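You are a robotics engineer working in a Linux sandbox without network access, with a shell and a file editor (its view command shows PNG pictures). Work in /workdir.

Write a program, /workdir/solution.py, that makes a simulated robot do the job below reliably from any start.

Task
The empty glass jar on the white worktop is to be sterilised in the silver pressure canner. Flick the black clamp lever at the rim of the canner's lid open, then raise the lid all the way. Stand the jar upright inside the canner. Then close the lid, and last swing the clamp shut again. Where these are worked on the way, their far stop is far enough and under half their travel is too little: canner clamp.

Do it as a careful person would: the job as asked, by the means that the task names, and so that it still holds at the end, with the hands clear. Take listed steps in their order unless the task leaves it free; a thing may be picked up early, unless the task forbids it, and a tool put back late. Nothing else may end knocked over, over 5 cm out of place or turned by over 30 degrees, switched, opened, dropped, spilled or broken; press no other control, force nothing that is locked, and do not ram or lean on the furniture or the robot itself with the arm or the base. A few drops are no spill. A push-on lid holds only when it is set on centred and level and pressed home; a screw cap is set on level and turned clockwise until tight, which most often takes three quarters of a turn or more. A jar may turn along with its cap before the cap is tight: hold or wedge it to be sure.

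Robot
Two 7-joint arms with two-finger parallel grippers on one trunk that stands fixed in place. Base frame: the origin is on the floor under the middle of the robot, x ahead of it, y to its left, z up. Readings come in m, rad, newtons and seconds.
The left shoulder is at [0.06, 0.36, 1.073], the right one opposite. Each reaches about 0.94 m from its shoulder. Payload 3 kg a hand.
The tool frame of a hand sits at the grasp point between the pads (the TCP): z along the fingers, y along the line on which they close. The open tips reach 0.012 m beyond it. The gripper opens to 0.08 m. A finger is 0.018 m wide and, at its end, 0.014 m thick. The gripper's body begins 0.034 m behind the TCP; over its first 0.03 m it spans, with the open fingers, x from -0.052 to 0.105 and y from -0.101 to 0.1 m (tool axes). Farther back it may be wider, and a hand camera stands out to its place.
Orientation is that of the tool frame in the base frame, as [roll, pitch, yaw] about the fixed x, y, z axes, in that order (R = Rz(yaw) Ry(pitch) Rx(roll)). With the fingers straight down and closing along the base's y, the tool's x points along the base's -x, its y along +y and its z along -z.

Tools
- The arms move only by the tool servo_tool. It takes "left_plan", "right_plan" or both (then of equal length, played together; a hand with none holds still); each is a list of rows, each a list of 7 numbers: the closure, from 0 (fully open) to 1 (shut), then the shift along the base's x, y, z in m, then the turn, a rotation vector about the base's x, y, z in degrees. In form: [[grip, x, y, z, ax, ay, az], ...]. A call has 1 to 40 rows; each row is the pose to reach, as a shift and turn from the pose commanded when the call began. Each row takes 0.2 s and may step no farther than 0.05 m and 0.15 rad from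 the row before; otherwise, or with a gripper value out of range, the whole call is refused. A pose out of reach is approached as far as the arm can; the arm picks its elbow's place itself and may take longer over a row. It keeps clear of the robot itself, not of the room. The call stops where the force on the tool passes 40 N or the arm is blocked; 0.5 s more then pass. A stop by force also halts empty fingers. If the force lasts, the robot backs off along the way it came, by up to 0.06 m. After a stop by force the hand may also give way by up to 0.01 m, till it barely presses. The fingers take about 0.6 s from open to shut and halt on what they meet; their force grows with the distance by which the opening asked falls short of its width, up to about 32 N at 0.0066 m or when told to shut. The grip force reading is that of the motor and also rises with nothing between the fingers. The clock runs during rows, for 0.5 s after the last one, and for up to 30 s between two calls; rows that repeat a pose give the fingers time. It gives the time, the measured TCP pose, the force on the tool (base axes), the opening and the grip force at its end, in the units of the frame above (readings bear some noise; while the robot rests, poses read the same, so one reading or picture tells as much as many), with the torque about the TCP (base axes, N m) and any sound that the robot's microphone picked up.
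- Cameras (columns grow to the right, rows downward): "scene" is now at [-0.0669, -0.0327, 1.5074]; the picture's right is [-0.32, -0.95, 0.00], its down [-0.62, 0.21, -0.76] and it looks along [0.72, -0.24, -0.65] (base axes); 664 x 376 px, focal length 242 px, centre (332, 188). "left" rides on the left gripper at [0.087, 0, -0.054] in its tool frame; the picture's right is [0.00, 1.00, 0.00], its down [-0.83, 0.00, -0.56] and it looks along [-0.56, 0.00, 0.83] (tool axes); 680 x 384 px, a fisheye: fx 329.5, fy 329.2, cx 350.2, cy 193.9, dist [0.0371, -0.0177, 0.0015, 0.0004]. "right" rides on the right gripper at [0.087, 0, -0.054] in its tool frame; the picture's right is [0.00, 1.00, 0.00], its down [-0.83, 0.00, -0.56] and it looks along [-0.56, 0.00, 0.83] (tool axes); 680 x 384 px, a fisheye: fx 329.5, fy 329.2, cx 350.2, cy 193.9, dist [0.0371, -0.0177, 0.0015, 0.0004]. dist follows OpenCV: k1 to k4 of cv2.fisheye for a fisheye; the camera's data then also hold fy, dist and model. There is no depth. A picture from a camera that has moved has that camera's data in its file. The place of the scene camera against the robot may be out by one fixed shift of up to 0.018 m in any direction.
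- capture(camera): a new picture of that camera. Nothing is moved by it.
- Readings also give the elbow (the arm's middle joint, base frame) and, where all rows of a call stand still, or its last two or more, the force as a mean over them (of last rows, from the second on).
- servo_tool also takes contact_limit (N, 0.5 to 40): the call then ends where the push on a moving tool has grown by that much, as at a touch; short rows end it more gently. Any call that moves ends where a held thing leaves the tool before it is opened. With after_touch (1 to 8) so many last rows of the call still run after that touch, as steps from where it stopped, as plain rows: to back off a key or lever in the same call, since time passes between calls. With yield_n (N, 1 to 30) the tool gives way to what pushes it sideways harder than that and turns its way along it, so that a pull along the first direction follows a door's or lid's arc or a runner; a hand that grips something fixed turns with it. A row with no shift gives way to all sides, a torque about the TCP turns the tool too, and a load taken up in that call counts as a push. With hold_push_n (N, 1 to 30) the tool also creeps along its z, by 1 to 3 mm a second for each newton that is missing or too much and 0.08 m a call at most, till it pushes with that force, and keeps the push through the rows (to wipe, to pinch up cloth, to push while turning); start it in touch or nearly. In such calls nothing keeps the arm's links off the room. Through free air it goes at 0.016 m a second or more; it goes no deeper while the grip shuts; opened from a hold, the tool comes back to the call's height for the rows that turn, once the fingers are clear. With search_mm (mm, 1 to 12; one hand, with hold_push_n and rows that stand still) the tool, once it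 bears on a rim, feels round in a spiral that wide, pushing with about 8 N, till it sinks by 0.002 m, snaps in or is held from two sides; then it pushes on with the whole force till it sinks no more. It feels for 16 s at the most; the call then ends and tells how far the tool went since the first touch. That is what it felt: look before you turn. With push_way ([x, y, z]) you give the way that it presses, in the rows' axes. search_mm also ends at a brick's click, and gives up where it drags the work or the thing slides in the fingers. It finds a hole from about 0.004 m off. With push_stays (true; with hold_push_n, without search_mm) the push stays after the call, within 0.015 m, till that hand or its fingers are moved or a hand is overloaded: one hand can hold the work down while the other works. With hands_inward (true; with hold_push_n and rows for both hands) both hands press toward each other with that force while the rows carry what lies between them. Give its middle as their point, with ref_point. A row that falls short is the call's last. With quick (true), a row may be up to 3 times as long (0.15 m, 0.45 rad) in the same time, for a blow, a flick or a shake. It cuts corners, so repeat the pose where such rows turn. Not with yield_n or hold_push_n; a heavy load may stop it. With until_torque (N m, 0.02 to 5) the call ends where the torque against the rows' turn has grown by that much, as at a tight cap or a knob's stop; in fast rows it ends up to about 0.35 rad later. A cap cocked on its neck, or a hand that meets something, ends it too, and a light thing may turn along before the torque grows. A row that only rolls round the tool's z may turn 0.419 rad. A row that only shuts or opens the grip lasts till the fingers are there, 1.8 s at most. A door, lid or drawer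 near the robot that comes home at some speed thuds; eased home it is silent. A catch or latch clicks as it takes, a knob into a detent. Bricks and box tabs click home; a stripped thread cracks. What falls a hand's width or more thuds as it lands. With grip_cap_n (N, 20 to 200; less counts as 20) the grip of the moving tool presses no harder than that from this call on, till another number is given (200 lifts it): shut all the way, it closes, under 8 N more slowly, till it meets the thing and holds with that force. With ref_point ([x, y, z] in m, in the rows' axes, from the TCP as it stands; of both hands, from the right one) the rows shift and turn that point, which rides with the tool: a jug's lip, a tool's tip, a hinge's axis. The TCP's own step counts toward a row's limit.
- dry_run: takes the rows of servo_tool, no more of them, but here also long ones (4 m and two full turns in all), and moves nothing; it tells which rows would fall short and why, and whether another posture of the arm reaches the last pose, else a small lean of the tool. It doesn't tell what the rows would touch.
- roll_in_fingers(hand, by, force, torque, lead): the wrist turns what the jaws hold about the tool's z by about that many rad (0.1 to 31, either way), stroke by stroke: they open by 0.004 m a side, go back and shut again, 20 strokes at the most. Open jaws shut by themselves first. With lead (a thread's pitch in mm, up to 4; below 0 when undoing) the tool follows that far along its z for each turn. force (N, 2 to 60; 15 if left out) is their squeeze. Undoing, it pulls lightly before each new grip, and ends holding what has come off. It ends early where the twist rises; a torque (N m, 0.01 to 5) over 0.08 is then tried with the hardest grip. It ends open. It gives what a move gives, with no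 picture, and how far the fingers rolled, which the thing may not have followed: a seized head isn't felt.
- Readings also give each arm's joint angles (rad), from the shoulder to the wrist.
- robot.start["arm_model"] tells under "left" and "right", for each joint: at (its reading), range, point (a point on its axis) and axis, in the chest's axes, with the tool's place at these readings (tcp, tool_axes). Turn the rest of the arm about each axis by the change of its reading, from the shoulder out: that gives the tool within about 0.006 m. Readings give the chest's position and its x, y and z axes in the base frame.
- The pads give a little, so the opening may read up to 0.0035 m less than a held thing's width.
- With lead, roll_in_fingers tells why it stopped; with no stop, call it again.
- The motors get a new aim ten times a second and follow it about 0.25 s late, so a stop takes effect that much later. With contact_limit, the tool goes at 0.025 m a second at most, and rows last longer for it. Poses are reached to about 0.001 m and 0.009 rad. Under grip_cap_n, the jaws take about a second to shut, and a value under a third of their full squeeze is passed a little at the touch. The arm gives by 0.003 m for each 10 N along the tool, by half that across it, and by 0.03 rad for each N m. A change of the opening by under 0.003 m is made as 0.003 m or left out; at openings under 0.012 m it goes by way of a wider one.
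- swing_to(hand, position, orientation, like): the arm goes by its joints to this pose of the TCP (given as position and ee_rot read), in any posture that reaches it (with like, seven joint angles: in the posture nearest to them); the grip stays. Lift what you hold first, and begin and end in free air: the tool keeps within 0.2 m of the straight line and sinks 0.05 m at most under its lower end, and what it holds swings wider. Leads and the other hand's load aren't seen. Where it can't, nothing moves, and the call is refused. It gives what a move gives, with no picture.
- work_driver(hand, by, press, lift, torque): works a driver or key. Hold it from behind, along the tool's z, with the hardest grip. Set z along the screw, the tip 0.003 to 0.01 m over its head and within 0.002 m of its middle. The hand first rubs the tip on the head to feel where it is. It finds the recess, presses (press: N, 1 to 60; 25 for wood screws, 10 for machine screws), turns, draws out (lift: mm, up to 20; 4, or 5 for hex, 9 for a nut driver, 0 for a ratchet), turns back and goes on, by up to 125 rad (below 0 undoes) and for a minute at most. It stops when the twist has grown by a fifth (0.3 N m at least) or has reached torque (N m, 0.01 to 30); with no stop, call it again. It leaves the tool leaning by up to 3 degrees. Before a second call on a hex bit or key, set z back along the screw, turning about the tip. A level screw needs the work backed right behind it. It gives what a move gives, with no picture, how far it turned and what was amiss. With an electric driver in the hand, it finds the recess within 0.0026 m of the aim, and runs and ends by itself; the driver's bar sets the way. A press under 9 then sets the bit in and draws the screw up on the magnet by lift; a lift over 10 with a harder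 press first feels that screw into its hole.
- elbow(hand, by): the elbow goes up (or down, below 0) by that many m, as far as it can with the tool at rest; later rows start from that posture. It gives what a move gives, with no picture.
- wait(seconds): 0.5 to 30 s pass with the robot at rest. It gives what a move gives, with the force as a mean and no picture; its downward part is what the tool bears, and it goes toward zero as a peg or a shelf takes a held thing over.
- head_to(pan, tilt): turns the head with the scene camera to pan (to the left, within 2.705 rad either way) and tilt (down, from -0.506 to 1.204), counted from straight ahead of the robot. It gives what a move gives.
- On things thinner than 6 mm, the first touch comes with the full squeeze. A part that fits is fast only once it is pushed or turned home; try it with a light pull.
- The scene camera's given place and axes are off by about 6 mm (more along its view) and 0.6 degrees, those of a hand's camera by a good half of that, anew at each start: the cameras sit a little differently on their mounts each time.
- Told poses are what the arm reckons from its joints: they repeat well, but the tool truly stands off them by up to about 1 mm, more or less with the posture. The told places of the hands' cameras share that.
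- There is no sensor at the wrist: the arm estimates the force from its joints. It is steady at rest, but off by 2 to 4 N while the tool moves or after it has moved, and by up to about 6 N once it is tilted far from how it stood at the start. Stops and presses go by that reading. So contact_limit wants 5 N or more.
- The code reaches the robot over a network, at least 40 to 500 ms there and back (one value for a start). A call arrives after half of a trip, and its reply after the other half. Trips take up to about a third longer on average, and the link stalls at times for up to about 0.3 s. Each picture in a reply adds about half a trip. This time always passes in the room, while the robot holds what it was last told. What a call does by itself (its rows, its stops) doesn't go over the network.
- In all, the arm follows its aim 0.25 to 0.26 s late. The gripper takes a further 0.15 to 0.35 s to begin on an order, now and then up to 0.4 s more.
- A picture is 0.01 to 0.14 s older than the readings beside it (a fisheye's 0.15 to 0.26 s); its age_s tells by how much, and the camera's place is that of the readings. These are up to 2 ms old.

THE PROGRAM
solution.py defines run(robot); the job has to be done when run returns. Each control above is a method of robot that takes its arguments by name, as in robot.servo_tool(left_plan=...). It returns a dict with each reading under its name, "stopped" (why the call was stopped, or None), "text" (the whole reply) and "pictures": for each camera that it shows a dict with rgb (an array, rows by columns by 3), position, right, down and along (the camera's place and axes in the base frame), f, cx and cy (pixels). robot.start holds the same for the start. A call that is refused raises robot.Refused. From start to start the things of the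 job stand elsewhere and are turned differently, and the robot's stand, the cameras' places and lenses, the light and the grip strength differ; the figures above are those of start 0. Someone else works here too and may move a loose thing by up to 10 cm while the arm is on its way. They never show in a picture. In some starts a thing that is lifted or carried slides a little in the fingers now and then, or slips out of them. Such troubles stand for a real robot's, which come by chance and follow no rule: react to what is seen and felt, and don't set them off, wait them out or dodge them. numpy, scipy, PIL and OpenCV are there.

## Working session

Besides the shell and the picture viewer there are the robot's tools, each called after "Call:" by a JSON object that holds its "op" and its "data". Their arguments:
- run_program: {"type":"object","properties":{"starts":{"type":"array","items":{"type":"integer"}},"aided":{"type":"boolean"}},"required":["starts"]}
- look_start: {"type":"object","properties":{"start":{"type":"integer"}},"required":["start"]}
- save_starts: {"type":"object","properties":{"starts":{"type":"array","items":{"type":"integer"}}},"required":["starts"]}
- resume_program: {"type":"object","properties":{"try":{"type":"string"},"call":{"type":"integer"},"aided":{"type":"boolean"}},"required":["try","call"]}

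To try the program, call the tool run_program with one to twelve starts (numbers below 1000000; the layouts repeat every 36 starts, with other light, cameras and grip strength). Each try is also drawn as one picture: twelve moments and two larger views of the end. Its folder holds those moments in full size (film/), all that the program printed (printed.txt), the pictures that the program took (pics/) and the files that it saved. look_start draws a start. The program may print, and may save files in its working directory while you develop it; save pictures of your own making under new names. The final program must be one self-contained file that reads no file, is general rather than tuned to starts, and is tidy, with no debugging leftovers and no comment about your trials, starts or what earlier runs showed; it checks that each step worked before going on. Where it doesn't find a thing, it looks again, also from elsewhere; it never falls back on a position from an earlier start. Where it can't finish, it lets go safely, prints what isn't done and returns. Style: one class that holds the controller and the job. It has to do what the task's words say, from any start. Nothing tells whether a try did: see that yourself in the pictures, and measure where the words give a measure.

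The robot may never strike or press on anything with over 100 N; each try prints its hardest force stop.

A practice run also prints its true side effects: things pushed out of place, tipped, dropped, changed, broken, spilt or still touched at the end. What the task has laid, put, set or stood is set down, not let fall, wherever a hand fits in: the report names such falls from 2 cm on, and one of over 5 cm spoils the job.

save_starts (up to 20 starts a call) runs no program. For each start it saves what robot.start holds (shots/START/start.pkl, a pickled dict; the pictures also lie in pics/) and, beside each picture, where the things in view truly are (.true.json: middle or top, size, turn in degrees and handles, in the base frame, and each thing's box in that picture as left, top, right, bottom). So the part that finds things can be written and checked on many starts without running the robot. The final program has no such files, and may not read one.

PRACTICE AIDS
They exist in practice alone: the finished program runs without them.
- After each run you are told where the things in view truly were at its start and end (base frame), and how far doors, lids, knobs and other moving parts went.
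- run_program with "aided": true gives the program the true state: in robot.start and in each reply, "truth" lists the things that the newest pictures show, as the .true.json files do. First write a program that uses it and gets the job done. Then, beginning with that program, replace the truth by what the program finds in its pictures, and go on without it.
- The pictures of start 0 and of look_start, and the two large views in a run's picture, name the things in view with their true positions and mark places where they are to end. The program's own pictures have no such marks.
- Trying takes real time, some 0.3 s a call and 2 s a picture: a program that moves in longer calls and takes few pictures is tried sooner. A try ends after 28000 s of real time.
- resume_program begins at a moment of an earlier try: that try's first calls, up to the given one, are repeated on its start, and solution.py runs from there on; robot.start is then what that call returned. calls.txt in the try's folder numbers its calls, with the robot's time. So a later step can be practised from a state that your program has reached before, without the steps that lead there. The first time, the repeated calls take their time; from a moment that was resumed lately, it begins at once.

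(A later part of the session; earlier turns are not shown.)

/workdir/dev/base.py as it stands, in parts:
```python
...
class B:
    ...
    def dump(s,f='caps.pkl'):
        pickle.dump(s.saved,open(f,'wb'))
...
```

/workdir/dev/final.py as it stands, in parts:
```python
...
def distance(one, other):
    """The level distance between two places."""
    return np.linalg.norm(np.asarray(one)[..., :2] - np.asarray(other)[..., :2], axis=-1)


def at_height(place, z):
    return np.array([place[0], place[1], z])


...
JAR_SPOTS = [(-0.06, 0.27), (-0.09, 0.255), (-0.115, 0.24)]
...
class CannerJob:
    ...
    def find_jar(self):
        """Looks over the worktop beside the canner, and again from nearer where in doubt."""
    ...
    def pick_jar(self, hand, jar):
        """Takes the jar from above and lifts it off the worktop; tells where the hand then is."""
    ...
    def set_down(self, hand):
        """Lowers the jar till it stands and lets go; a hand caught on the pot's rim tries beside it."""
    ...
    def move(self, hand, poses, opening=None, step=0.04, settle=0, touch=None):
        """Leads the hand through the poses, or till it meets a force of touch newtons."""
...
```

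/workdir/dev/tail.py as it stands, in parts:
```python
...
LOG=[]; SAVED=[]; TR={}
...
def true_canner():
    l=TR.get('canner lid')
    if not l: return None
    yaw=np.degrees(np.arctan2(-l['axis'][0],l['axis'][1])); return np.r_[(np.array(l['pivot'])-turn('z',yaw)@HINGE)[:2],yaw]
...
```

```bash
cd /workdir/dev && cat > inj3.py <<'E'

class Inj(Dev):
    # first puts the jar somewhere awkward, then lets the program go on
    def __init__(s,robot):
        super().__init__(robot); s.k=0; s.case=CASES[min(CASES,key=lambda c:distance(c,true_canner()))]
    def stand_jar(s):
        s.k+=1
        if s.k==1:
            try:
                jar=s.find_jar(); lifted=s.pick_jar('right',jar)
            except RuntimeError:
                s.k=0; raise
            s.move('right',[(at_height(s.canner[:2]+s.case[0],lifted[2]),s.aim['right'][1])],step=0.03); s.set_down('right')
            JAR_SPOTS[:]=s.case[1] or JAR_SPOTS
            return
        super().stand_jar()
CASES={(0.681,0.1):((-0.016,-0.27),None),(0.65,0.121):((0.03,-0.33),[(-0.115,0.24)]),(0.6,0.229):((0.15,-0.23),None),(0.6,0.196):((0.15,-0.3),[(-0.09,0.255)])}
def run(robot):
    try: Inj(robot).run()
    finally:
        pickle.dump((SAVED,[]),open('caps.pkl','wb')); open('log.txt','w').write('\n'.join(LOG))
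E
cat final.py tail.py inj3.py > ../solution.py; cd ..; python -c "import solution"; rm -rf __pycache__
```

```text
(no output)
```

Call:
{"op": "run_program", "data": {"starts": [46,10,31,28,17], "aided": true}}

```text
start 46: the program ran to its end; ended at 348 s after 143 calls; force stops 0; side effects: none; picture: runs/031_start46/film.png
truly, at the start (base frame, m): canner clamp middle [0.554, 0.1, 1.094], turned to 0.0 degrees (shut 0.0, open 90.0); canner lid middle [0.681, 0.1, 1.08], turned to -0.0 degrees (shut 0.0, open 100.0); cream jar middle [0.594, -0.157, 0.959], turned -75.0 degrees; canner vent middle [0.676, 0.04, 1.1], turned to -0.0 degrees (shut 0.0, open 50.0)
truly, at the end (base frame, m): canner clamp middle [0.56, 0.088, 1.094], turned to -0.0 degrees (shut 0.0, open 90.0); canner lid middle [0.686, 0.095, 1.08], turned to -0.0 degrees (shut 0.0, open 100.0)
truly, parts that move: canner clamp turns from 0 (shut) to 90 (open) degrees: 0 at the start, 0 to 90 on the way, -0 at the end; canner lid turns from 0 (shut) to 100 (open) degrees: -0 at the start, -0 to 100 on the way, -0 at the end; canner vent turns from 0 (shut) to 50 (open) degrees: -0 at the start, -0 to 0.1 on the way, 0 at the end; baking left drawer slides from 0 (shut) to 345 (open) mm: 0 at the start, 0 to 0 on the way, 0 at the end; kitchen scale tare button slides from 0 (shut) to 2 (open) mm: -0 at the start, -0 to -0 on the way, -0 at the end; baking right drawer slides from 0 (shut) to 345 (open) mm: 0 at the start, 0 to 0 on the way, 0 at the end; baking dresser left door turns from 0 (shut) to 105 (open) degrees: 0 at the start, 0 to 0 on the way, 0 at the end
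Done: the jar stands in the clamped canner

start 10: the program ran to its end; ended at 338 s after 143 calls; force stops 0; side effects: none; picture: runs/031_start10/film.png
truly, at the start (base frame, m): canner clamp middle [0.554, 0.1, 1.094], turned to 0.0 degrees (shut 0.0, open 90.0); canner lid middle [0.681, 0.1, 1.08], turned to -0.0 degrees (shut 0.0, open 100.0); cream jar middle [0.594, -0.157, 0.959], turned -75.0 degrees; canner vent middle [0.676, 0.04, 1.1], turned to -0.0 degrees (shut 0.0, open 50.0)
truly, at the end (base frame, m): canner clamp middle [0.555, 0.095, 1.094], turned to 0.0 degrees (shut 0.0, open 90.0); canner lid middle [0.682, 0.098, 1.08], turned to -0.0 degrees (shut 0.0, open 100.0)
truly, parts that move: canner clamp turns from 0 (shut) to 90 (open) degrees: 0 at the start, 0 to 90 on the way, 0 at the end; canner lid turns from 0 (shut) to 100 (open) degrees: -0 at the start, -0 to 100 on the way, -0 at the end; canner vent turns from 0 (shut) to 50 (open) degrees: -0 at the start, -0 to -0 on the way, 0 at the end; baking left drawer slides from 0 (shut) to 345 (open) mm: 0 at the start, 0 to 0 on the way, 0 at the end; kitchen scale tare button slides from 0 (shut) to 2 (open) mm: -0 at the start, -0 to -0 on the way, -0 at the end; baking right drawer slides from 0 (shut) to 345 (open) mm: 0 at the start, 0 to 0 on the way, 0 at the end; baking dresser left door turns from 0 (shut) to 105 (open) degrees: 0 at the start, 0 to 0 on the way, 0 at the end
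Done: the jar stands in the clamped canner

start 31: the program ran to its end; ended at 293 s after 121 calls; force stops 0; side effects: none; picture: runs/031_start31/film.png
truly, at the start (base frame, m): canner clamp middle [0.523, 0.121, 1.094], turned to 0.0 degrees (shut 0.0, open 90.0); canner lid middle [0.65, 0.121, 1.08], turned to -0.0 degrees (shut 0.0, open 100.0); cream jar middle [0.6, -0.194, 0.959], turned 137.0 degrees; canner vent middle [0.645, 0.061, 1.1], turned to -0.0 degrees (shut 0.0, open 50.0)
truly, at the end (base frame, m): canner clamp middle [0.524, 0.117, 1.094], turned to 0.0 degrees (shut 0.0, open 90.0); canner lid middle [0.651, 0.12, 1.08], turned to -0.0 degrees (shut 0.0, open 100.0)
truly, parts that move: canner clamp turns from 0 (shut) to 90 (open) degrees: 0 at the start, 0 to 90 on the way, 0 at the end; canner lid turns from 0 (shut) to 100 (open) degrees: -0 at the start, -0 to 100 on the way, -0 at the end; canner vent turns from 0 (shut) to 50 (open) degrees: -0 at the start, -0 to 0.1 on the way, 0 at the end; baking left drawer slides from 0 (shut) to 345 (open) mm: 0 at the start, 0 to 0 on the way, 0 at the end; kitchen scale tare button slides from 0 (shut) to 2 (open) mm: -0 at the start, -0 to -0 on the way, -0 at the end; baking dresser left door turns from 0 (shut) to 105 (open) degrees: 0 at the start, 0 to 0 on the way, 0 at the end; baking right drawer slides from 0 (shut) to 345 (open) mm: 0 at the start, 0 to 0 on the way, 0 at the end
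Done: the jar stands in the clamped canner

start 28: the program ran to its end; ended at 382 s after 185 calls; force stops 0; side effects: cream jar tipped; picture: runs/031_start28/film.png
truly, at the start (base frame, m): canner clamp middle [0.473, 0.229, 1.094], turned to 0.0 degrees (shut 0.0, open 90.0); canner lid middle [0.6, 0.229, 1.08], turned to -0.0 degrees (shut 0.0, open 100.0); cream jar middle [0.696, -0.023, 0.959], turned -95.0 degrees; canner vent middle [0.595, 0.169, 1.1], turned to -0.0 degrees (shut 0.0, open 50.0)
truly, at the end (base frame, m): canner clamp middle [0.468, 0.229, 1.094], turned to 90.0 degrees (shut 0.0, open 90.0); canner lid middle [0.75, 0.232, 1.197], turned to 100.0 degrees (shut 0.0, open 100.0); cream jar middle [0.629, -0.09, 0.937], turned -116.0 degrees; pressure canner top [0.599, 0.228, 0.905], turned -88.0 degrees
truly, parts that move: canner clamp turns from 0 (shut) to 90 (open) degrees: 0 at the start, 0 to 90 on the way, 90 at the end; canner lid turns from 0 (shut) to 100 (open) degrees: -0 at the start, -0 to 100 on the way, 100 at the end; canner vent turns from 0 (shut) to 50 (open) degrees: -0 at the start, -0 to -0 on the way, 0 at the end; baking left drawer slides from 0 (shut) to 345 (open) mm: 0 at the start, 0 to 0 on the way, 0 at the end; kitchen scale tare button slides from 0 (shut) to 2 (open) mm: -0 at the start, -0 to -0 on the way, -0 at the end; baking dresser left door turns from 0 (shut) to 105 (open) degrees: 0 at the start, 0 to 0 on the way, 0 at the end; baking right drawer slides from 0 (shut) to 345 (open) mm: 0 at the start, 0 to 0 on the way, 0 at the end
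Could not stand the jar in the canner yet: stopped in row 3 (right hand): the held thing left the tool; the commanded pose is now the measured one
Could not stand the jar in the canner yet: stopped in row 5 (left hand): the held thing left the tool; the commanded pose is now the measured one
Could not stand the jar in the canner yet: the jar is not seen standing on the worktop
Could not stand the jar in the canner yet: the jar is not seen standing on the worktop
Could not stand the jar in the canner yet: the jar is not seen standing on the worktop
Could not stand the jar in the canner yet: the jar is not seen standing on the worktop
Not done: stand the jar in the canner, close the lid, shut the clamp

start 17: the program ran to its end; ended at 331 s after 146 calls; force stops 0; side effects: rolling pin tipped; rolling pin was pushed out of place; picture: runs/031_start17/film.png
truly, at the start (base frame, m): canner clamp middle [0.473, 0.196, 1.094], turned to 0.0 degrees (shut 0.0, open 90.0); canner lid middle [0.6, 0.196, 1.08], turned to -0.0 degrees (shut 0.0, open 100.0); cream jar middle [0.692, -0.071, 0.959], turned -149.0 degrees; canner vent middle [0.595, 0.136, 1.1], turned to -0.0 degrees (shut 0.0, open 50.0)
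truly, at the end (base frame, m): canner clamp middle [0.475, 0.192, 1.094], turned to 0.0 degrees (shut 0.0, open 90.0); canner lid middle [0.602, 0.196, 1.08], turned to -0.0 degrees (shut 0.0, open 100.0)
truly, parts that move: canner clamp turns from 0 (shut) to 90 (open) degrees: 0 at the start, 0 to 90 on the way, 0 at the end; canner lid turns from 0 (shut) to 100 (open) degrees: -0 at the start, -0 to 100 on the way, -0 at the end; canner vent turns from 0 (shut) to 50 (open) degrees: -0 at the start, -0 to -0 on the way, 0 at the end; baking left drawer slides from 0 (shut) to 345 (open) mm: 0 at the start, 0 to 0 on the way, 0 at the end; kitchen scale tare button slides from 0 (shut) to 2 (open) mm: -0 at the start, -0 to -0 on the way, -0 at the end; baking dresser left door turns from 0 (shut) to 105 (open) degrees: 0 at the start, 0 to 0 on the way, 0 at the end; baking right drawer slides from 0 (shut) to 345 (open) mm: 0 at the start, 0 to 0 on the way, 0 at the end
Done: the jar stands in the clamped canner
```

```bash
cd /workdir && grep -n "" runs/031_start28/log.txt | sed -n '44,135p' | cut -c1-260
```

```text
44:grip<withdraw 81.7 r [0.736, 0.083, 1.251] err [-0.2, -0.4, -0.0] 0.4 F [1.1, 1.2, -2.0] op 0.08 0.1 q [-0.32, 0.78, 1.29, 1.48, 1.08, 0.18, -1.69]  
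45:withdraw<rest_on_stop 86.4 r [0.42, -0.32, 1.281] err [0.4, 0.1, 1.4] 0.6 F [0.8, -1.4, -2.1] op 0.08 0.0 q [-2.3, 0.92, 2.42, 2.26, 0.2, 1.4, -1.3]  
46:swing 92.7 [0.3307, -0.4197, 1.3302] [0.431, -0.84, -0.314, 2.061, -0.244, 1.888, 0.14] None
47:measure_canner 95.4 l [0.494, 0.226, 1.22] err [-0.5, 0.3, -0.2] 0.5 F [1.3, -1.0, -0.8] op 0.08 0.0 q [0.08, -0.34, 0.19, 2.05, 0.06, 1.43, 0.27]  
48:   FIT shut 0.41 [0.601, 0.226, 2.367] err [2.3, -1.6, 0.6] lid 100.0
49:   FIT open 0.81 [0.599, 0.226, 2.3] err [0.2, -0.9, 0.6] lid 100.0
50:   JAR measure_canner score 0.29 [0.581, 0.229] err [-114.7, 251.8] ([0.696, -0.023, 0.959], 0)
51:park<park_other 98.4 l [0.33, 0.441, 1.33] err [-0.3, 1.0, 0.0] 0.5 F [0.7, 1.1, 1.0] op 0.08 0.0 q [-0.02, -0.77, -0.14, 2.07, -0.09, 1.84, -0.15]  
52:find_jar<stand_jar 102.2 r [0.481, -0.079, 1.25] err [-0.8, 0.0, 0.1] 0.2 F [1.8, -0.5, -0.5] op 0.08 0.0 q [0.57, -0.17, 0.02, 1.8, 0.0, 1.51, 0.59]  
53:   JAR find_jar<stand_jar score 0.68 [0.698, -0.026] err [2.3, -2.6] ([0.696, -0.023, 0.959], 0)
54:pick_jar<stand_jar 108.0 r [0.589, -0.026, 1.07] err [0.1, -0.2, -0.2] 0.2 F [1.4, -0.9, -1.4] op 0.08 0.1 q [0.58, 0.24, -0.02, 1.76, 0.0, 1.14, -1.38]  
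55:pick_jar<stand_jar 109.8 r [0.698, -0.026, 1.06] err [0.1, -0.3, 0.0] 0.1 F [2.1, -1.6, -1.3] op 0.08 0.0 q [0.5, 0.45, -0.02, 1.52, 0.01, 1.0, -1.47]  
56:   JAR sight_jar<pick_jar score 0.66 [0.694, -0.022] err [-1.7, 1.4] ([0.696, -0.023, 0.959], 0)
57:pick_jar<stand_jar 111.4 r [0.694, -0.022, 1.044] err [0.1, -0.8, -0.8] 0.3 F [2.3, -0.7, -0.3] op 0.08 0.1 q [0.5, 0.57, -0.02, 1.31, 0.01, 1.26, -1.46]  
58:feel_down<pick_jar 113.3 r [0.694, -0.022, 1.013] err [0.0, -0.6, -0.7] 0.3 F [2.2, -1.2, -1.0] op 0.08 0.1 q [0.5, 0.59, -0.02, 1.37, 0.01, 1.19, -1.46]  
59:   JAR sight_jar<pick_jar score 0.55 [0.695, -0.021] err [-0.7, 2.4] ([0.696, -0.023, 0.959], 0)
60:grip<reach_round_body 115.1 r [0.694, -0.022, 1.014] err [0.1, -0.6, -0.1] 0.2 F [2.4, -1.1, -0.8] op 0.072 0.3 q [0.5, 0.59, -0.02, 1.37, 0.01, 1.19, -1.46]  
61:grip<reach_round_body 116.6 r [0.694, -0.022, 1.014] err [0.1, -0.6, -0.1] 0.2 F [2.3, -1.2, -1.0] op 0.08 0.0 q [0.5, 0.59, -0.02, 1.37, 0.01, 1.19, -1.46]  
62:feel_down<reach_round_body 118.2 r [0.694, -0.022, 0.99] err [0.0, -0.5, -0.5] 0.3 F [1.2, -1.0, -0.3] op 0.08 0.1 q [0.5, 0.61, -0.01, 1.4, 0.0, 1.14, -1.46]  
63:grip<pick_jar 119.7 r [0.694, -0.022, 0.99] err [-0.2, -0.5, -0.2] 0.2 F [2.1, -0.5, 0.0] op 0.0768 45.4 q [0.5, 0.61, -0.01, 1.4, 0.0, 1.13, -1.46]  
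64:pick_jar<stand_jar 120.9 r [0.695, -0.022, 1.019] err [0.4, -0.6, -0.8] 0.2 F [0.8, -2.6, -4.2] op 0.0768 44.9 q [0.5, 0.58, -0.01, 1.36, 0.0, 1.19, -1.46]  
65:stand_jar 121.9 r [0.75, -0.004, 1.02] err [0.7, -0.6, -0.2] 0.2 F [1.9, -2.8, -6.1] op 0.0768 44.8 q [0.48, 0.88, -0.0, 0.86, 0.0, 1.4, -1.47]  
66:set_down<stand_jar 123.0 r [0.75, -0.004, 1.02] err [0.6, -0.5, -0.5] 0.2 F [1.5, -3.7, -5.9] op 0.0766 44.8 q [0.48, 0.87, -0.0, 0.87, 0.0, 1.4, -1.47]  
67:!!feel_down<set_down 125.3 r [0.75, -0.004, 0.989] err [0.4, -0.0, 9.3] 0.2 F [1.8, -1.9, -3.1] op 0.0766 44.9 q [0.48, 0.88, 0.0, 0.94, -0.0, 1.32, -1.47] stopped in row 2 (right hand): the force on the tool changed by as much as was asked; the commanded p
68:!!feel_down<set_down 126.4 r [0.75, -0.004, 0.989] err [0.2, -0.1, 9.3] 0.2 F [1.4, -2.2, -4.1] op 0.0766 44.9 q [0.48, 0.88, 0.0, 0.95, -0.0, 1.32, -1.47] stopped in row 1 (right hand): the force on the tool changed by as much as was asked; the commanded p
69:grip<withdraw 127.5 r [0.75, -0.004, 0.989] err [0.0, 0.1, 0.1] 0.0 F [1.5, -2.3, -1.4] op 0.08 0.0 q [0.48, 0.88, 0.0, 0.94, -0.0, 1.32, -1.47]  
70:withdraw<set_down 132.1 r [0.589, -0.004, 1.22] err [-0.3, -0.7, 0.2] 0.2 F [1.1, -2.1, -1.4] op 0.08 0.1 q [0.52, 0.27, 0.08, 1.33, -0.02, 1.54, -1.34]  
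71:park<park_other 136.0 r [0.33, -0.42, 1.33] err [-0.1, -0.2, -0.5] 0.2 F [2.5, -2.2, -1.6] op 0.08 0.1 q [0.07, -0.79, -0.15, 2.08, -0.11, 1.84, -0.06]  
72:measure_canner 138.6 l [0.495, 0.222, 1.22] err [0.3, -0.0, -0.3] 0.6 F [-1.0, 0.7, 0.1] op 0.08 0.0 q [0.07, -0.34, 0.2, 2.04, 0.07, 1.43, 0.29]  
73:   FIT shut 0.40 [0.602, 0.225, 2.6] err [2.9, -2.3, 0.9] lid 100.0
74:   FIT open 0.81 [0.599, 0.227, 2.0] err [0.2, -0.6, 0.3] lid 100.0
75:   JAR measure_canner score 0.30 [0.579, 0.217] err [-170.7, 221.7] ([0.75, -0.005, 0.959], 0)
76:park<park_other 141.7 l [0.329, 0.44, 1.33] err [-0.9, -0.1, 0.1] 0.4 F [0.0, 0.1, -1.0] op 0.08 0.0 q [-0.03, -0.77, -0.13, 2.07, -0.1, 1.84, -0.16]  
77:find_jar<stand_jar 144.9 r [0.48, -0.078, 1.25] err [-0.2, -0.0, 0.0] 0.3 F [1.7, -1.6, -1.6] op 0.08 0.0 q [0.19, -0.18, 0.36, 1.8, 0.06, 1.51, 0.54]  
78:   JAR find_jar<stand_jar score 0.57 [0.753, -0.008] err [3.3, -3.2] ([0.75, -0.005, 0.959], 0)
79:pick_jar<bring_jar_near 149.9 r [0.753, -0.008, 1.06] err [-0.3, -0.0, -0.1] 0.1 F [2.1, -2.2, -0.8] op 0.08 0.0 q [0.23, 0.58, 0.32, 1.4, -0.23, 0.84, 0.12]  
80:   JAR sight_jar<pick_jar score 0.54 [0.752, -0.004] err [2.3, 0.8] ([0.75, -0.005, 0.959], 0)
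81:pick_jar<bring_jar_near 151.5 r [0.752, -0.005, 1.046] err [-0.1, -0.5, 0.7] 0.1 F [0.0, -1.9, -0.3] op 0.08 0.0 q [0.32, 0.84, 0.29, 0.91, -0.22, 1.37, 0.09]  
82:feel_down<pick_jar 153.4 r [0.752, -0.004, 1.014] err [0.0, 0.1, 0.2] 0.1 F [2.4, -2.0, -0.2] op 0.08 0.1 q [0.31, 0.84, 0.29, 0.99, -0.23, 1.29, 0.09]  
83:   JAR sight_jar<pick_jar score 0.53 [0.751, -0.002] err [0.8, 3.3] ([0.75, -0.005, 0.959], 0)
84:grip<pick_jar 155.8 r [0.752, -0.004, 1.015] err [0.1, 0.1, 0.7] 0.1 F [2.6, -1.8, -0.4] op 0.0688 45.2 q [0.31, 0.84, 0.29, 0.99, -0.23, 1.29, 0.09]  
85:!!pick_jar<bring_jar_near 157.4 r [0.752, -0.005, 1.044] err [0.1, -0.4, 0.5] 0.1 F [2.9, -1.8, -2.0] op 0.0485 0.1 q [0.32, 0.84, 0.29, 0.92, -0.22, 1.36, 0.09] stopped in row 3 (right hand): the held thing left the tool; the commanded pose is now the meas
86:PRINT Could not stand the jar in the canner yet: stopped in row 3 (right hand): the held thing left the tool; the commanded pose is now the measured one
87:grip<withdraw 159.2 r [0.752, -0.004, 1.044] err [-0.1, 0.1, -0.1] 0.0 F [2.6, -1.3, -2.4] op 0.0781 0.2 q [0.32, 0.84, 0.29, 0.92, -0.22, 1.36, 0.09]  
88:withdraw<let_go 163.7 r [0.589, -0.004, 1.22] err [-0.7, 0.4, -0.3] 0.2 F [2.1, -1.3, -1.7] op 0.0781 0.1 q [0.29, 0.28, 0.38, 1.33, -0.1, 1.55, 0.18]  
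89:park<let_go 167.0 r [0.329, -0.42, 1.33] err [-0.9, 0.1, 0.1] 0.4 F [2.0, -2.0, -0.8] op 0.0781 0.0 q [-0.03, -0.78, -0.1, 2.08, -0.07, 1.84, -0.12]  
90:measure_canner 169.6 l [0.494, 0.222, 1.22] err [-0.2, -0.8, -0.1] 0.7 F [-0.7, 0.2, 0.0] op 0.08 0.1 q [0.06, -0.34, 0.21, 2.04, 0.06, 1.44, 0.28]  
91:   FIT shut 0.41 [0.602, 0.227, 2.0] err [2.9, -0.2, 0.3] lid 100.0
92:   FIT open 0.82 [0.599, 0.227, 1.333] err [-0.2, -0.2, -0.4] lid 100.0
93:   JAR measure_canner score 0.30 [0.64, 0.214] err [-111.1, 221.1] ([0.751, -0.007, 0.959], 0)
94:park<park_other 172.7 l [0.33, 0.44, 1.33] err [-0.4, 0.5, -0.4] 0.4 F [0.4, 0.2, 0.7] op 0.08 0.1 q [-0.03, -0.77, -0.13, 2.07, -0.1, 1.83, -0.15]  
95:find_jar<stand_jar 175.7 r [0.476, -0.076, 1.25] err [-0.4, 0.3, -0.1] 0.2 F [1.2, -2.4, -0.3] op 0.0781 0.1 q [0.09, -0.2, 0.46, 1.81, 0.08, 1.51, 0.53]  
96:   JAR find_jar<stand_jar score 0.57 [0.757, -0.009] err [5.9, -2.4] ([0.751, -0.007, 0.959], 0)
97:pick_jar<bring_jar_near 180.7 r [0.757, -0.01, 1.06] err [0.3, -0.6, -0.1] 0.2 F [4.0, -1.0, -0.5] op 0.0781 0.1 q [0.14, 0.62, 0.44, 1.38, -0.32, 0.86, 0.16]  
98:   JAR sight_jar<pick_jar score 0.53 [0.753, -0.005] err [2.4, 1.6] ([0.751, -0.007, 0.959], 0)
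99:pick_jar<bring_jar_near 182.3 r [0.754, -0.006, 1.046] err [0.5, -0.7, 0.5] 0.3 F [1.4, -1.9, -0.4] op 0.0781 0.1 q [0.26, 0.86, 0.4, 0.89, -0.3, 1.38, 0.11]  
100:feel_down<pick_jar 184.2 r [0.754, -0.006, 1.014] err [0.5, -0.8, -0.1] 0.2 F [1.1, -0.2, 0.5] op 0.0781 0.0 q [0.25, 0.86, 0.4, 0.98, -0.31, 1.3, 0.12]  
101:   JAR sight_jar<pick_jar score 0.53 [0.751, -0.003] err [0.4, 3.6] ([0.751, -0.007, 0.959], 0)
102:grip<pick_jar 186.6 r [0.753, -0.005, 1.015] err [-0.1, 0.1, 1.2] 0.2 F [1.9, 0.7, 2.3] op 0.0682 44.6 q [0.25, 0.86, 0.4, 0.98, -0.31, 1.3, 0.12]  
103:pick_jar<bring_jar_near 187.8 r [0.753, -0.006, 1.043] err [0.0, -0.5, -0.7] 0.2 F [2.1, -1.0, -4.2] op 0.0682 45.0 q [0.27, 0.86, 0.4, 0.91, -0.3, 1.38, 0.11]  
104:bring_jar_near<stand_jar 190.1 r [0.546, -0.046, 1.044] err [0.7, -1.2, -0.1] 0.3 F [3.9, -2.4, -4.8] op 0.068 43.3 q [0.08, 0.1, 0.5, 2.04, -0.07, 0.96, 0.16]  
105:set_down<bring_jar_near 191.1 r [0.546, -0.045, 1.044] err [0.8, -0.7, 0.1] 0.2 F [3.4, -2.4, -4.3] op 0.068 43.0 q [0.08, 0.11, 0.5, 2.03, -0.07, 0.97, 0.16]  
106:!!feel_down<set_down 193.3 r [0.545, -0.044, 1.016] err [0.2, 0.1, 12.0] 0.2 F [1.9, -1.1, -3.4] op 0.068 43.6 q [0.09, 0.14, 0.5, 2.07, -0.09, 0.9, 0.18] stopped in row 2 (right hand): the force on the tool changed by as much as was asked; the commanded p
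107:!!feel_down<set_down 194.4 r [0.546, -0.044, 1.016] err [0.5, 0.3, 12.0] 0.2 F [0.8, -1.2, -3.9] op 0.068 42.8 q [0.09, 0.14, 0.5, 2.07, -0.09, 0.9, 0.18] stopped in row 1 (right hand): the force on the tool changed by as much as was asked; the commanded p
108:grip<withdraw 195.7 r [0.545, -0.044, 1.016] err [-0.8, -0.4, 0.1] 0.0 F [1.2, -0.9, -1.7] op 0.08 0.0 q [0.09, 0.14, 0.5, 2.07, -0.09, 0.9, 0.18]  
109:withdraw<set_down 198.5 r [0.546, -0.044, 1.22] err [0.1, -0.5, -0.5] 0.4 F [3.3, -0.6, -0.5] op 0.08 0.0 q [0.1, 0.06, 0.49, 1.62, -0.03, 1.46, 0.13]  
110:park<park_other 202.3 r [0.33, -0.421, 1.33] err [0.3, -0.6, -0.4] 0.1 F [1.0, -1.4, -2.0] op 0.08 0.2 q [-0.16, -0.77, -0.03, 2.08, -0.02, 1.83, -0.19]  
111:measure_canner 205.0 l [0.493, 0.225, 1.219] err [-0.5, 0.4, -0.6] 0.5 F [-1.1, 2.0, 0.4] op 0.08 0.1 q [0.06, -0.35, 0.2, 2.05, 0.06, 1.43, 0.27]  
112:   FIT shut 0.42 [0.601, 0.226, 2.667] err [1.9, -1.2, 0.9] lid 100.0
113:   FIT open 0.82 [0.599, 0.227, 2.0] err [0.1, -0.6, 0.3] lid 100.0
114:   JAR measure_canner score 0.31 [0.58, 0.237] err [36.7, 283.2] ([0.543, -0.046, 0.959], 0)
115:park<park_other 208.1 l [0.329, 0.441, 1.33] err [-0.9, 0.7, 0.5] 0.2 F [0.5, 0.0, 0.8] op 0.08 0.0 q [-0.04, -0.77, -0.13, 2.07, -0.09, 1.84, -0.16]  
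116:find_jar<stand_jar 211.9 r [0.479, -0.078, 1.25] err [-0.3, -0.6, 0.1] 0.1 F [1.7, -1.4, -1.7] op 0.08 0.0 q [-0.05, -0.2, 0.57, 1.8, 0.11, 1.52, 0.51]  
117:   JAR find_jar<stand_jar score 0.83 [0.544, -0.047] err [0.7, -1.2] ([0.543, -0.046, 0.959], 0)
118:park<park_other 215.6 r [0.33, -0.42, 1.329] err [-0.5, -0.5, -0.7] 0.1 F [1.9, -3.0, -1.4] op 0.08 0.1 q [-0.15, -0.77, -0.04, 2.08, -0.02, 1.83, -0.18]  
119:pick_jar<load_jar 220.3 l [0.544, -0.046, 1.06] err [-0.1, 0.9, 0.0] 0.4 F [-1.3, 0.6, 0.5] op 0.08 0.0 q [0.1, 0.32, 0.67, 1.75, -0.21, 1.15, 1.8]  
120:pick_jar<load_jar 221.1 l [0.544, -0.046, 1.06] err [0.0, 0.9, 0.3] 0.4 F [-1.2, 0.7, 0.5] op 0.08 0.1 q [0.1, 0.32, 0.67, 1.74, -0.21, 1.15, 1.8]  
121:   JAR sight_jar<pick_jar score 0.79 [0.542, -0.046] err [-0.8, -0.2] ([0.543, -0.046, 0.959], 0)
122:pick_jar<load_jar 222.3 l [0.541, -0.046, 1.045] err [-0.8, 0.4, 0.1] 0.4 F [-1.5, -0.5, 2.4] op 0.08 0.0 q [0.07, 0.34, 0.7, 1.78, -0.24, 1.11, 1.82]  
123:feel_down<pick_jar 224.2 l [0.542, -0.046, 1.014] err [-0.7, 0.1, 0.2] 0.4 F [-0.5, 0.9, 1.4] op 0.08 0.0 q [0.08, 0.37, 0.69, 1.82, -0.26, 1.05, 1.83]  
124:   JAR sight_jar<pick_jar score 0.62 [0.543, -0.046] err [-0.3, 0.3] ([0.543, -0.046, 0.959], 0)
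125:grip<reach_round_body 226.1 l [0.542, -0.046, 1.015] err [-0.5, -0.0, 0.6] 0.4 F [-0.5, 0.9, 1.5] op 0.072 0.0 q [0.08, 0.37, 0.69, 1.82, -0.26, 1.05, 1.83]  
126:grip<reach_round_body 227.5 l [0.542, -0.046, 1.015] err [-0.5, -0.0, 0.6] 0.4 F [-0.6, 0.9, 1.6] op 0.08 0.0 q [0.08, 0.37, 0.69, 1.82, -0.26, 1.05, 1.83]  
127:feel_down<reach_round_body 229.1 l [0.542, -0.046, 0.99] err [-0.3, -0.0, 0.5] 0.4 F [-0.2, 0.2, 1.2] op 0.08 0.0 q [0.1, 0.4, 0.67, 1.84, -0.29, 1.0, 1.84]  
128:grip<pick_jar 231.1 l [0.542, -0.046, 0.991] err [-0.2, 0.2, 0.6] 0.4 F [-0.4, -0.4, 1.1] op 0.075 45.1 q [0.1, 0.4, 0.67, 1.84, -0.28, 1.0, 1.84]  
129:pick_jar<load_jar 232.3 l [0.542, -0.045, 1.02] err [0.0, 0.9, 0.2] 0.4 F [-2.1, 0.8, -3.4] op 0.075 44.7 q [0.09, 0.36, 0.68, 1.81, -0.25, 1.06, 1.82]  
130:!!load_jar<stand_jar 233.9 l [0.544, -0.046, 1.111] err [0.0, 1.0, -99.4] 0.4 F [-1.4, 0.7, 0.4] op 0.0483 0.1 q [0.09, 0.29, 0.69, 1.66, -0.19, 1.26, 1.78] stopped in row 5 (left hand): the held thing left the tool; the commanded pose is now the measured 
131:PRINT Could not stand the jar in the canner yet: stopped in row 5 (left hand): the held thing left the tool; the commanded pose is now the measured one
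132:grip<withdraw 235.7 l [0.544, -0.046, 1.111] err [-0.1, -0.1, 0.2] 0.1 F [-1.6, 0.6, 0.2] op 0.0781 0.1 q [0.09, 0.29, 0.69, 1.66, -0.19, 1.26, 1.78]  
133:withdraw<let_go 237.8 l [0.544, -0.046, 1.22] err [-0.1, 0.1, -0.5] 0.2 F [0.7, 1.0, -1.4] op 0.0781 0.0 q [0.14, 0.3, 0.68, 1.37, -0.18, 1.54, 1.77]  
134:park<let_go 241.2 l [0.33, 0.44, 1.33] err [-0.5, -0.2, -0.2] 0.3 F [-0.7, -0.3, 1.4] op 0.0781 0.1 q [-0.03, -0.77, -0.14, 2.07, -0.09, 1.83, -0.16]  
135:measure_canner 243.9 l [0.494, 0.223, 1.22] err [0.1, -0.3, -0.2] 0.2 F [-1.8, 2.3, -0.1] op 0.0781 0.0 q [0.06, -0.34, 0.2, 2.04, 0.07, 1.43, 0.28]  
```

View /workdir/runs/031_start17/film.png

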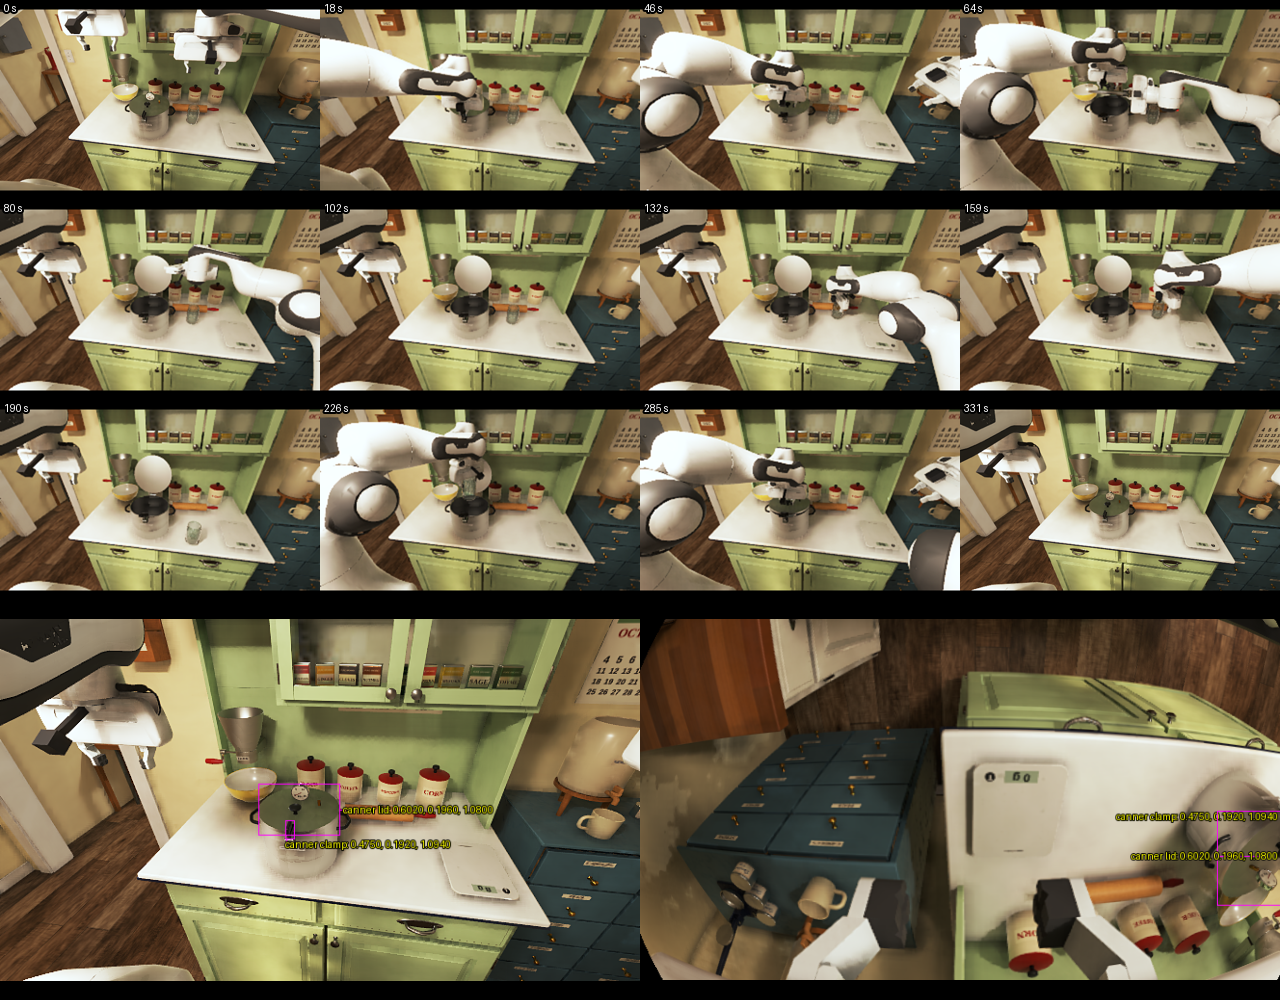

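```bash
cd /workdir && grep -H "held thing left" runs/*/log.txt | grep -v PRINT | cut -c1-200; echo; echo picks: $(grep -h "^grip<pick_jar" runs/*/log.txt | wc -l); echo tries with picks: $(grep -l "^grip<pick_jar" runs/*/log.txt | wc -l); grep -H "not in the fingers" runs/*/log.txt | cut -c1-150; grep -n "" runs/031_start17/log.txt | sed -n '52,95p' | cut -c1-170
```

```text
runs/009_start32/log.txt:!!relay    102.4 r [0.5472, -0.0421, 1.0413] err [ 55.5 -44.3   1.3] 0.3 F [1.2, 2.2, -0.2] T [-0.3, 0.2, -0.08] op 0.0 17.0 q [0.68, 0.13, -0.1, 1.99, 0.02, 1.03, -1.27] stop
runs/012_start26/log.txt:!!load_jar<stand_jar 121.0 l [0.6, -0.158, 1.046] err [9.8, 1.1, -163.5] 9.9 F [-0.5, 0.2, 1.7] op 0.0175 0.0 q [0.4, 0.78, 0.62, 1.09, -0.43, 1.39, 2.02] stopped in row 1 (le
runs/013_start12/log.txt:!!pick_jar<load_jar 116.1 r [0.581, -0.112, 1.045] err [0.2, 0.2, 0.0] 0.1 F [1.3, -0.8, 0.5] op 0.0552 0.0 q [0.57, 0.11, -0.13, 2.0, 0.02, 1.03, -0.83] stopped in row 3 (rig
runs/025_start104/log.txt:!!grip<reach_round_body 122.6 r [0.657, -0.128, 1.017] err [0.5, -0.2, 2.9] 0.3 F [-0.6, 1.2, 3.0] op 0.0684 31.5 q [0.54, 0.33, -0.18, 1.78, 0.07, 1.04, -1.51] stopped in ro
runs/025_start62/log.txt:!!pick_jar<load_jar 127.8 l [0.6, -0.158, 1.021] err [0.3, 0.2, 1.1] 0.2 F [1.4, -1.0, 3.5] op 0.0685 2.6 q [0.4, 0.79, 0.58, 1.14, -0.41, 1.32, 1.84] stopped in row 3 (left h
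runs/026_start24/log.txt:!!pick_jar<stand_jar 126.4 r [0.526, -0.125, 1.044] err [-0.3, -0.1, 0.5] 0.2 F [-1.1, 3.8, -0.8] op 0.0585 0.1 q [0.63, -0.05, -0.17, 2.2, -0.0, 0.99, -0.81] stopped in row 3
runs/026_start24/log.txt:!!grip<reach_round_body 157.6 r [0.515, -0.123, 1.015] err [0.0, 0.3, 0.9] 0.2 F [-1.9, 2.0, 3.1] op 0.0688 29.5 q [0.43, -0.04, 0.05, 2.27, 0.0, 0.91, -0.76] stopped in row 2
runs/027_start34/log.txt:!!pick_jar<load_jar 247.3 r [0.567, -0.128, 1.02] err [0.1, -0.3, -0.2] 0.2 F [1.0, -0.7, -0.2] op 0.0673 0.0 q [0.58, 0.09, -0.16, 2.1, 0.02, 0.96, -0.77] stopped in row 3 (r
runs/031_start28/log.txt:!!pick_jar<bring_jar_near 157.4 r [0.752, -0.005, 1.044] err [0.1, -0.4, 0.5] 0.1 F [2.9, -1.8, -2.0] op 0.0485 0.1 q [0.32, 0.84, 0.29, 0.92, -0.22, 1.36, 0.09] stopped in ro
runs/031_start28/log.txt:!!load_jar<stand_jar 233.9 l [0.544, -0.046, 1.111] err [0.0, 1.0, -99.4] 0.4 F [-1.4, 0.7, 0.4] op 0.0483 0.1 q [0.09, 0.29, 0.69, 1.66, -0.19, 1.26, 1.78] stopped in row 5 (

picks: 109
tries with picks: 78
52:find_jar<stand_jar 104.8 r [0.481, -0.109, 1.251] err [0.7, -0.2, 0.7] 0.3 F [-0.6, 1.5, 2.4] op 0.08 0.1 q [0.56, -0.21, -0.02, 1.85, -0.0, 1.51, 0.54]  
53:   JAR find_jar<stand_jar score 0.69 [0.691, -0.07] err [-1.0, 0.5] ([0.692, -0.071, 0.959], 0)
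54:pick_jar<stand_jar 110.8 r [0.591, -0.07, 1.071] err [-0.8, 0.1, 0.6] 0.3 F [-1.8, -0.3, 0.9] op 0.08 0.1 q [0.53, 0.17, -0.03, 1.85, 0.01, 1.12, -1.4]  
55:pick_jar<stand_jar 112.5 r [0.691, -0.07, 1.06] err [-0.2, 0.8, 0.4] 0.3 F [-0.7, -1.4, 0.7] op 0.08 0.1 q [0.53, 0.4, -0.12, 1.57, 0.06, 1.06, -1.49]  
56:   JAR sight_jar<pick_jar score 0.68 [0.691, -0.068] err [-1.5, 2.5] ([0.692, -0.071, 0.959], 0)
57:pick_jar<stand_jar 114.1 r [0.689, -0.068, 1.044] err [-1.1, 0.6, -0.5] 0.4 F [0.4, -0.9, 0.5] op 0.08 0.0 q [0.52, 0.48, -0.11, 1.48, 0.06, 1.19, -1.48]  
58:feel_down<pick_jar 116.0 r [0.69, -0.068, 1.014] err [-0.6, 0.8, 0.2] 0.4 F [0.0, 1.2, 1.5] op 0.08 0.0 q [0.52, 0.5, -0.11, 1.52, 0.06, 1.12, -1.49]  
59:   JAR sight_jar<pick_jar score 0.58 [0.692, -0.068] err [-0.5, 2.5] ([0.692, -0.071, 0.959], 0)
60:grip<reach_round_body 118.1 r [0.69, -0.068, 1.014] err [-0.6, 0.7, 0.3] 0.5 F [-0.2, 1.2, 1.5] op 0.0719 0.1 q [0.52, 0.5, -0.11, 1.52, 0.06, 1.12, -1.49]  
61:grip<reach_round_body 119.4 r [0.69, -0.068, 1.014] err [-0.6, 0.7, 0.3] 0.5 F [0.0, 1.1, 1.3] op 0.08 0.0 q [0.52, 0.5, -0.11, 1.52, 0.06, 1.12, -1.49]  
62:feel_down<reach_round_body 121.1 r [0.69, -0.068, 0.99] err [-0.8, 0.4, -0.5] 0.4 F [-1.0, 0.2, 1.6] op 0.08 0.0 q [0.52, 0.52, -0.1, 1.55, 0.06, 1.07, -1.49]  
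63:grip<pick_jar 123.2 r [0.69, -0.068, 0.99] err [-0.9, 0.6, -0.1] 0.4 F [-1.0, -0.2, 1.8] op 0.0754 35.5 q [0.52, 0.52, -0.1, 1.55, 0.06, 1.07, -1.49]  
64:pick_jar<stand_jar 124.5 r [0.69, -0.068, 1.02] err [-0.9, 0.4, -0.1] 0.4 F [-0.9, 0.0, -1.6] op 0.0754 35.7 q [0.51, 0.49, -0.1, 1.51, 0.05, 1.14, -1.48]  
65:stand_jar 125.8 r [0.752, -0.105, 1.019] err [-0.5, 0.4, -0.7] 0.3 F [-0.7, -0.6, -1.4] op 0.0754 36.3 q [0.42, 0.66, -0.1, 1.24, 0.07, 1.24, -1.57]  
66:set_down<stand_jar 127.0 r [0.751, -0.105, 1.02] err [-0.6, 0.3, -0.3] 0.4 F [-0.8, -0.2, -1.1] op 0.0754 36.2 q [0.42, 0.66, -0.1, 1.24, 0.07, 1.24, -1.57]  
67:!!feel_down<set_down 129.3 r [0.752, -0.105, 0.99] err [-0.5, 0.4, 9.8] 0.4 F [0.7, 1.1, -1.1] op 0.0754 36.0 q [0.42, 0.68, -0.1, 1.29, 0.06, 1.18, -1.57] stopped in 
68:!!feel_down<set_down 130.5 r [0.752, -0.105, 0.99] err [-0.3, 0.6, 9.8] 0.4 F [-0.6, -0.6, -0.7] op 0.0754 35.9 q [0.42, 0.68, -0.09, 1.29, 0.06, 1.18, -1.57] stopped 
69:grip<withdraw 132.1 r [0.752, -0.105, 0.99] err [0.0, 0.0, 0.0] 0.1 F [-0.7, -0.4, 2.0] op 0.08 0.1 q [0.42, 0.68, -0.09, 1.29, 0.06, 1.18, -1.57]  
70:withdraw<set_down 136.6 r [0.592, -0.105, 1.22] err [-0.1, -0.6, -0.2] 0.3 F [1.6, -0.6, 0.4] op 0.08 0.0 q [0.47, 0.09, -0.03, 1.57, 0.0, 1.48, -1.45]  
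71:park<park_other 140.5 r [0.33, -0.421, 1.33] err [-0.3, -0.6, 0.1] 0.5 F [-0.8, 0.8, 1.4] op 0.08 0.1 q [0.05, -0.78, -0.14, 2.08, -0.1, 1.84, -0.08]  
72:measure_canner 144.0 l [0.497, 0.192, 1.22] err [0.0, 0.1, 0.4] 0.4 F [1.5, -0.3, 0.8] op 0.08 0.0 q [0.07, -0.3, 0.26, 2.0, 0.08, 1.43, 0.33]  
73:   FIT shut 0.39 [0.604, 0.195, 1.633] err [3.7, -0.1, -0.1] lid 100.0
74:   FIT open 0.73 [0.602, 0.195, 1.333] err [1.6, -0.7, -0.4] lid 100.0
75:   JAR measure_canner score 0.30 [0.585, 0.195] err [-167.8, 303.0] ([0.753, -0.108, 0.959], 0)
76:park<park_other 147.3 l [0.33, 0.44, 1.33] err [-0.1, 0.1, 0.2] 0.2 F [1.2, -1.2, 0.3] op 0.08 0.0 q [-0.04, -0.77, -0.13, 2.07, -0.09, 1.83, -0.16]  
77:find_jar<stand_jar 150.4 r [0.479, -0.108, 1.25] err [0.4, -0.1, -0.2] 0.4 F [-1.6, -0.8, 1.7] op 0.08 0.1 q [0.16, -0.23, 0.33, 1.85, 0.08, 1.51, 0.47]  
78:   JAR find_jar<stand_jar score 0.54 [0.752, -0.108] err [-0.8, 0.1] ([0.753, -0.108, 0.959], 0)
79:find_jar<stand_jar 153.4 r [0.571, -0.108, 1.25] err [-0.3, -0.2, 0.0] 0.2 F [-0.7, -1.0, 1.3] op 0.08 0.2 q [0.14, 0.04, 0.32, 1.56, -0.01, 1.54, 0.47]  
80:   JAR find_jar<stand_jar score 0.82 [0.753, -0.107] err [0.2, 0.6] ([0.753, -0.108, 0.959], 0)
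81:pick_jar<bring_jar_near 159.4 r [0.591, -0.107, 1.106] err [-0.6, 0.1, 0.6] 0.4 F [-1.6, 0.0, 0.5] op 0.08 0.0 q [0.1, 0.1, 0.36, 1.86, -0.04, 1.18, -1.54]  
82:pick_jar<bring_jar_near 161.9 r [0.753, -0.107, 1.06] err [0.0, 0.0, 0.2] 0.1 F [0.0, 0.0, 1.7] op 0.08 0.0 q [0.09, 0.44, 0.3, 1.62, -0.18, 0.75, -1.56]  
83:   JAR sight_jar<pick_jar score 0.75 [0.752, -0.106] err [-1.3, 2.1] ([0.753, -0.108, 0.959], 0)
84:pick_jar<bring_jar_near 163.8 r [0.751, -0.106, 1.045] err [-0.4, 0.0, 0.1] 0.1 F [0.1, -0.7, 1.4] op 0.08 0.1 q [0.16, 0.67, 0.28, 1.19, -0.18, 1.31, -1.57]  
85:feel_down<pick_jar 165.7 r [0.751, -0.106, 1.014] err [-0.4, -0.2, 0.2] 0.1 F [-0.6, -0.5, 1.7] op 0.08 0.1 q [0.16, 0.68, 0.28, 1.25, -0.19, 1.24, -1.57]  
86:   JAR sight_jar<pick_jar score 0.53 [0.753, -0.105] err [-0.3, 2.6] ([0.753, -0.108, 0.959], 0)
87:grip<reach_round_body 167.8 r [0.751, -0.106, 1.014] err [-0.4, -0.2, 0.2] 0.1 F [-0.7, -0.6, 1.8] op 0.0719 0.0 q [0.16, 0.68, 0.28, 1.25, -0.19, 1.24, -1.57]  
88:grip<reach_round_body 169.1 r [0.751, -0.106, 1.014] err [-0.4, -0.2, 0.2] 0.1 F [-0.6, -0.6, 1.8] op 0.08 0.1 q [0.16, 0.68, 0.28, 1.25, -0.19, 1.24, -1.57]  
89:feel_down<reach_round_body 170.8 r [0.751, -0.106, 0.99] err [-0.3, 0.2, -0.4] 0.1 F [-0.1, 0.4, 2.0] op 0.08 0.0 q [0.16, 0.7, 0.28, 1.28, -0.19, 1.19, -1.56]  
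90:grip<pick_jar 172.8 r [0.751, -0.106, 0.99] err [-0.3, 0.2, -0.1] 0.1 F [-0.5, 0.4, 2.6] op 0.0771 36.2 q [0.16, 0.7, 0.28, 1.28, -0.19, 1.19, -1.56]  
91:pick_jar<bring_jar_near 174.2 r [0.752, -0.106, 1.02] err [0.0, -0.2, -0.4] 0.1 F [-1.1, 0.4, -0.7] op 0.0771 36.0 q [0.16, 0.68, 0.28, 1.24, -0.19, 1.25, -1.57]  
92:bring_jar_near<stand_jar 176.5 r [0.517, -0.063, 1.019] err [-0.5, -0.6, -0.6] 0.2 F [0.8, 0.9, -0.8] op 0.0771 36.1 q [0.17, 0.05, 0.41, 2.15, -0.03, 0.94, -1.41]  
93:set_down<bring_jar_near 177.7 r [0.518, -0.063, 1.02] err [-0.1, -0.2, 0.2] 0.2 F [0.6, 0.8, -0.7] op 0.0771 36.5 q [0.17, 0.05, 0.41, 2.15, -0.03, 0.94, -1.41]  
94:!!feel_down<set_down 179.9 r [0.518, -0.062, 0.99] err [0.2, 0.2, 9.7] 0.2 F [-0.9, 0.5, -1.6] op 0.0771 35.7 q [0.18, 0.1, 0.41, 2.18, -0.05, 0.87, -1.4] stopped in r
95:!!feel_down<set_down 181.1 r [0.518, -0.062, 0.99] err [0.4, 0.4, 9.7] 0.1 F [-0.5, 0.1, -2.5] op 0.0771 35.9 q [0.18, 0.1, 0.41, 2.18, -0.05, 0.87, -1.39] stopped in 
```

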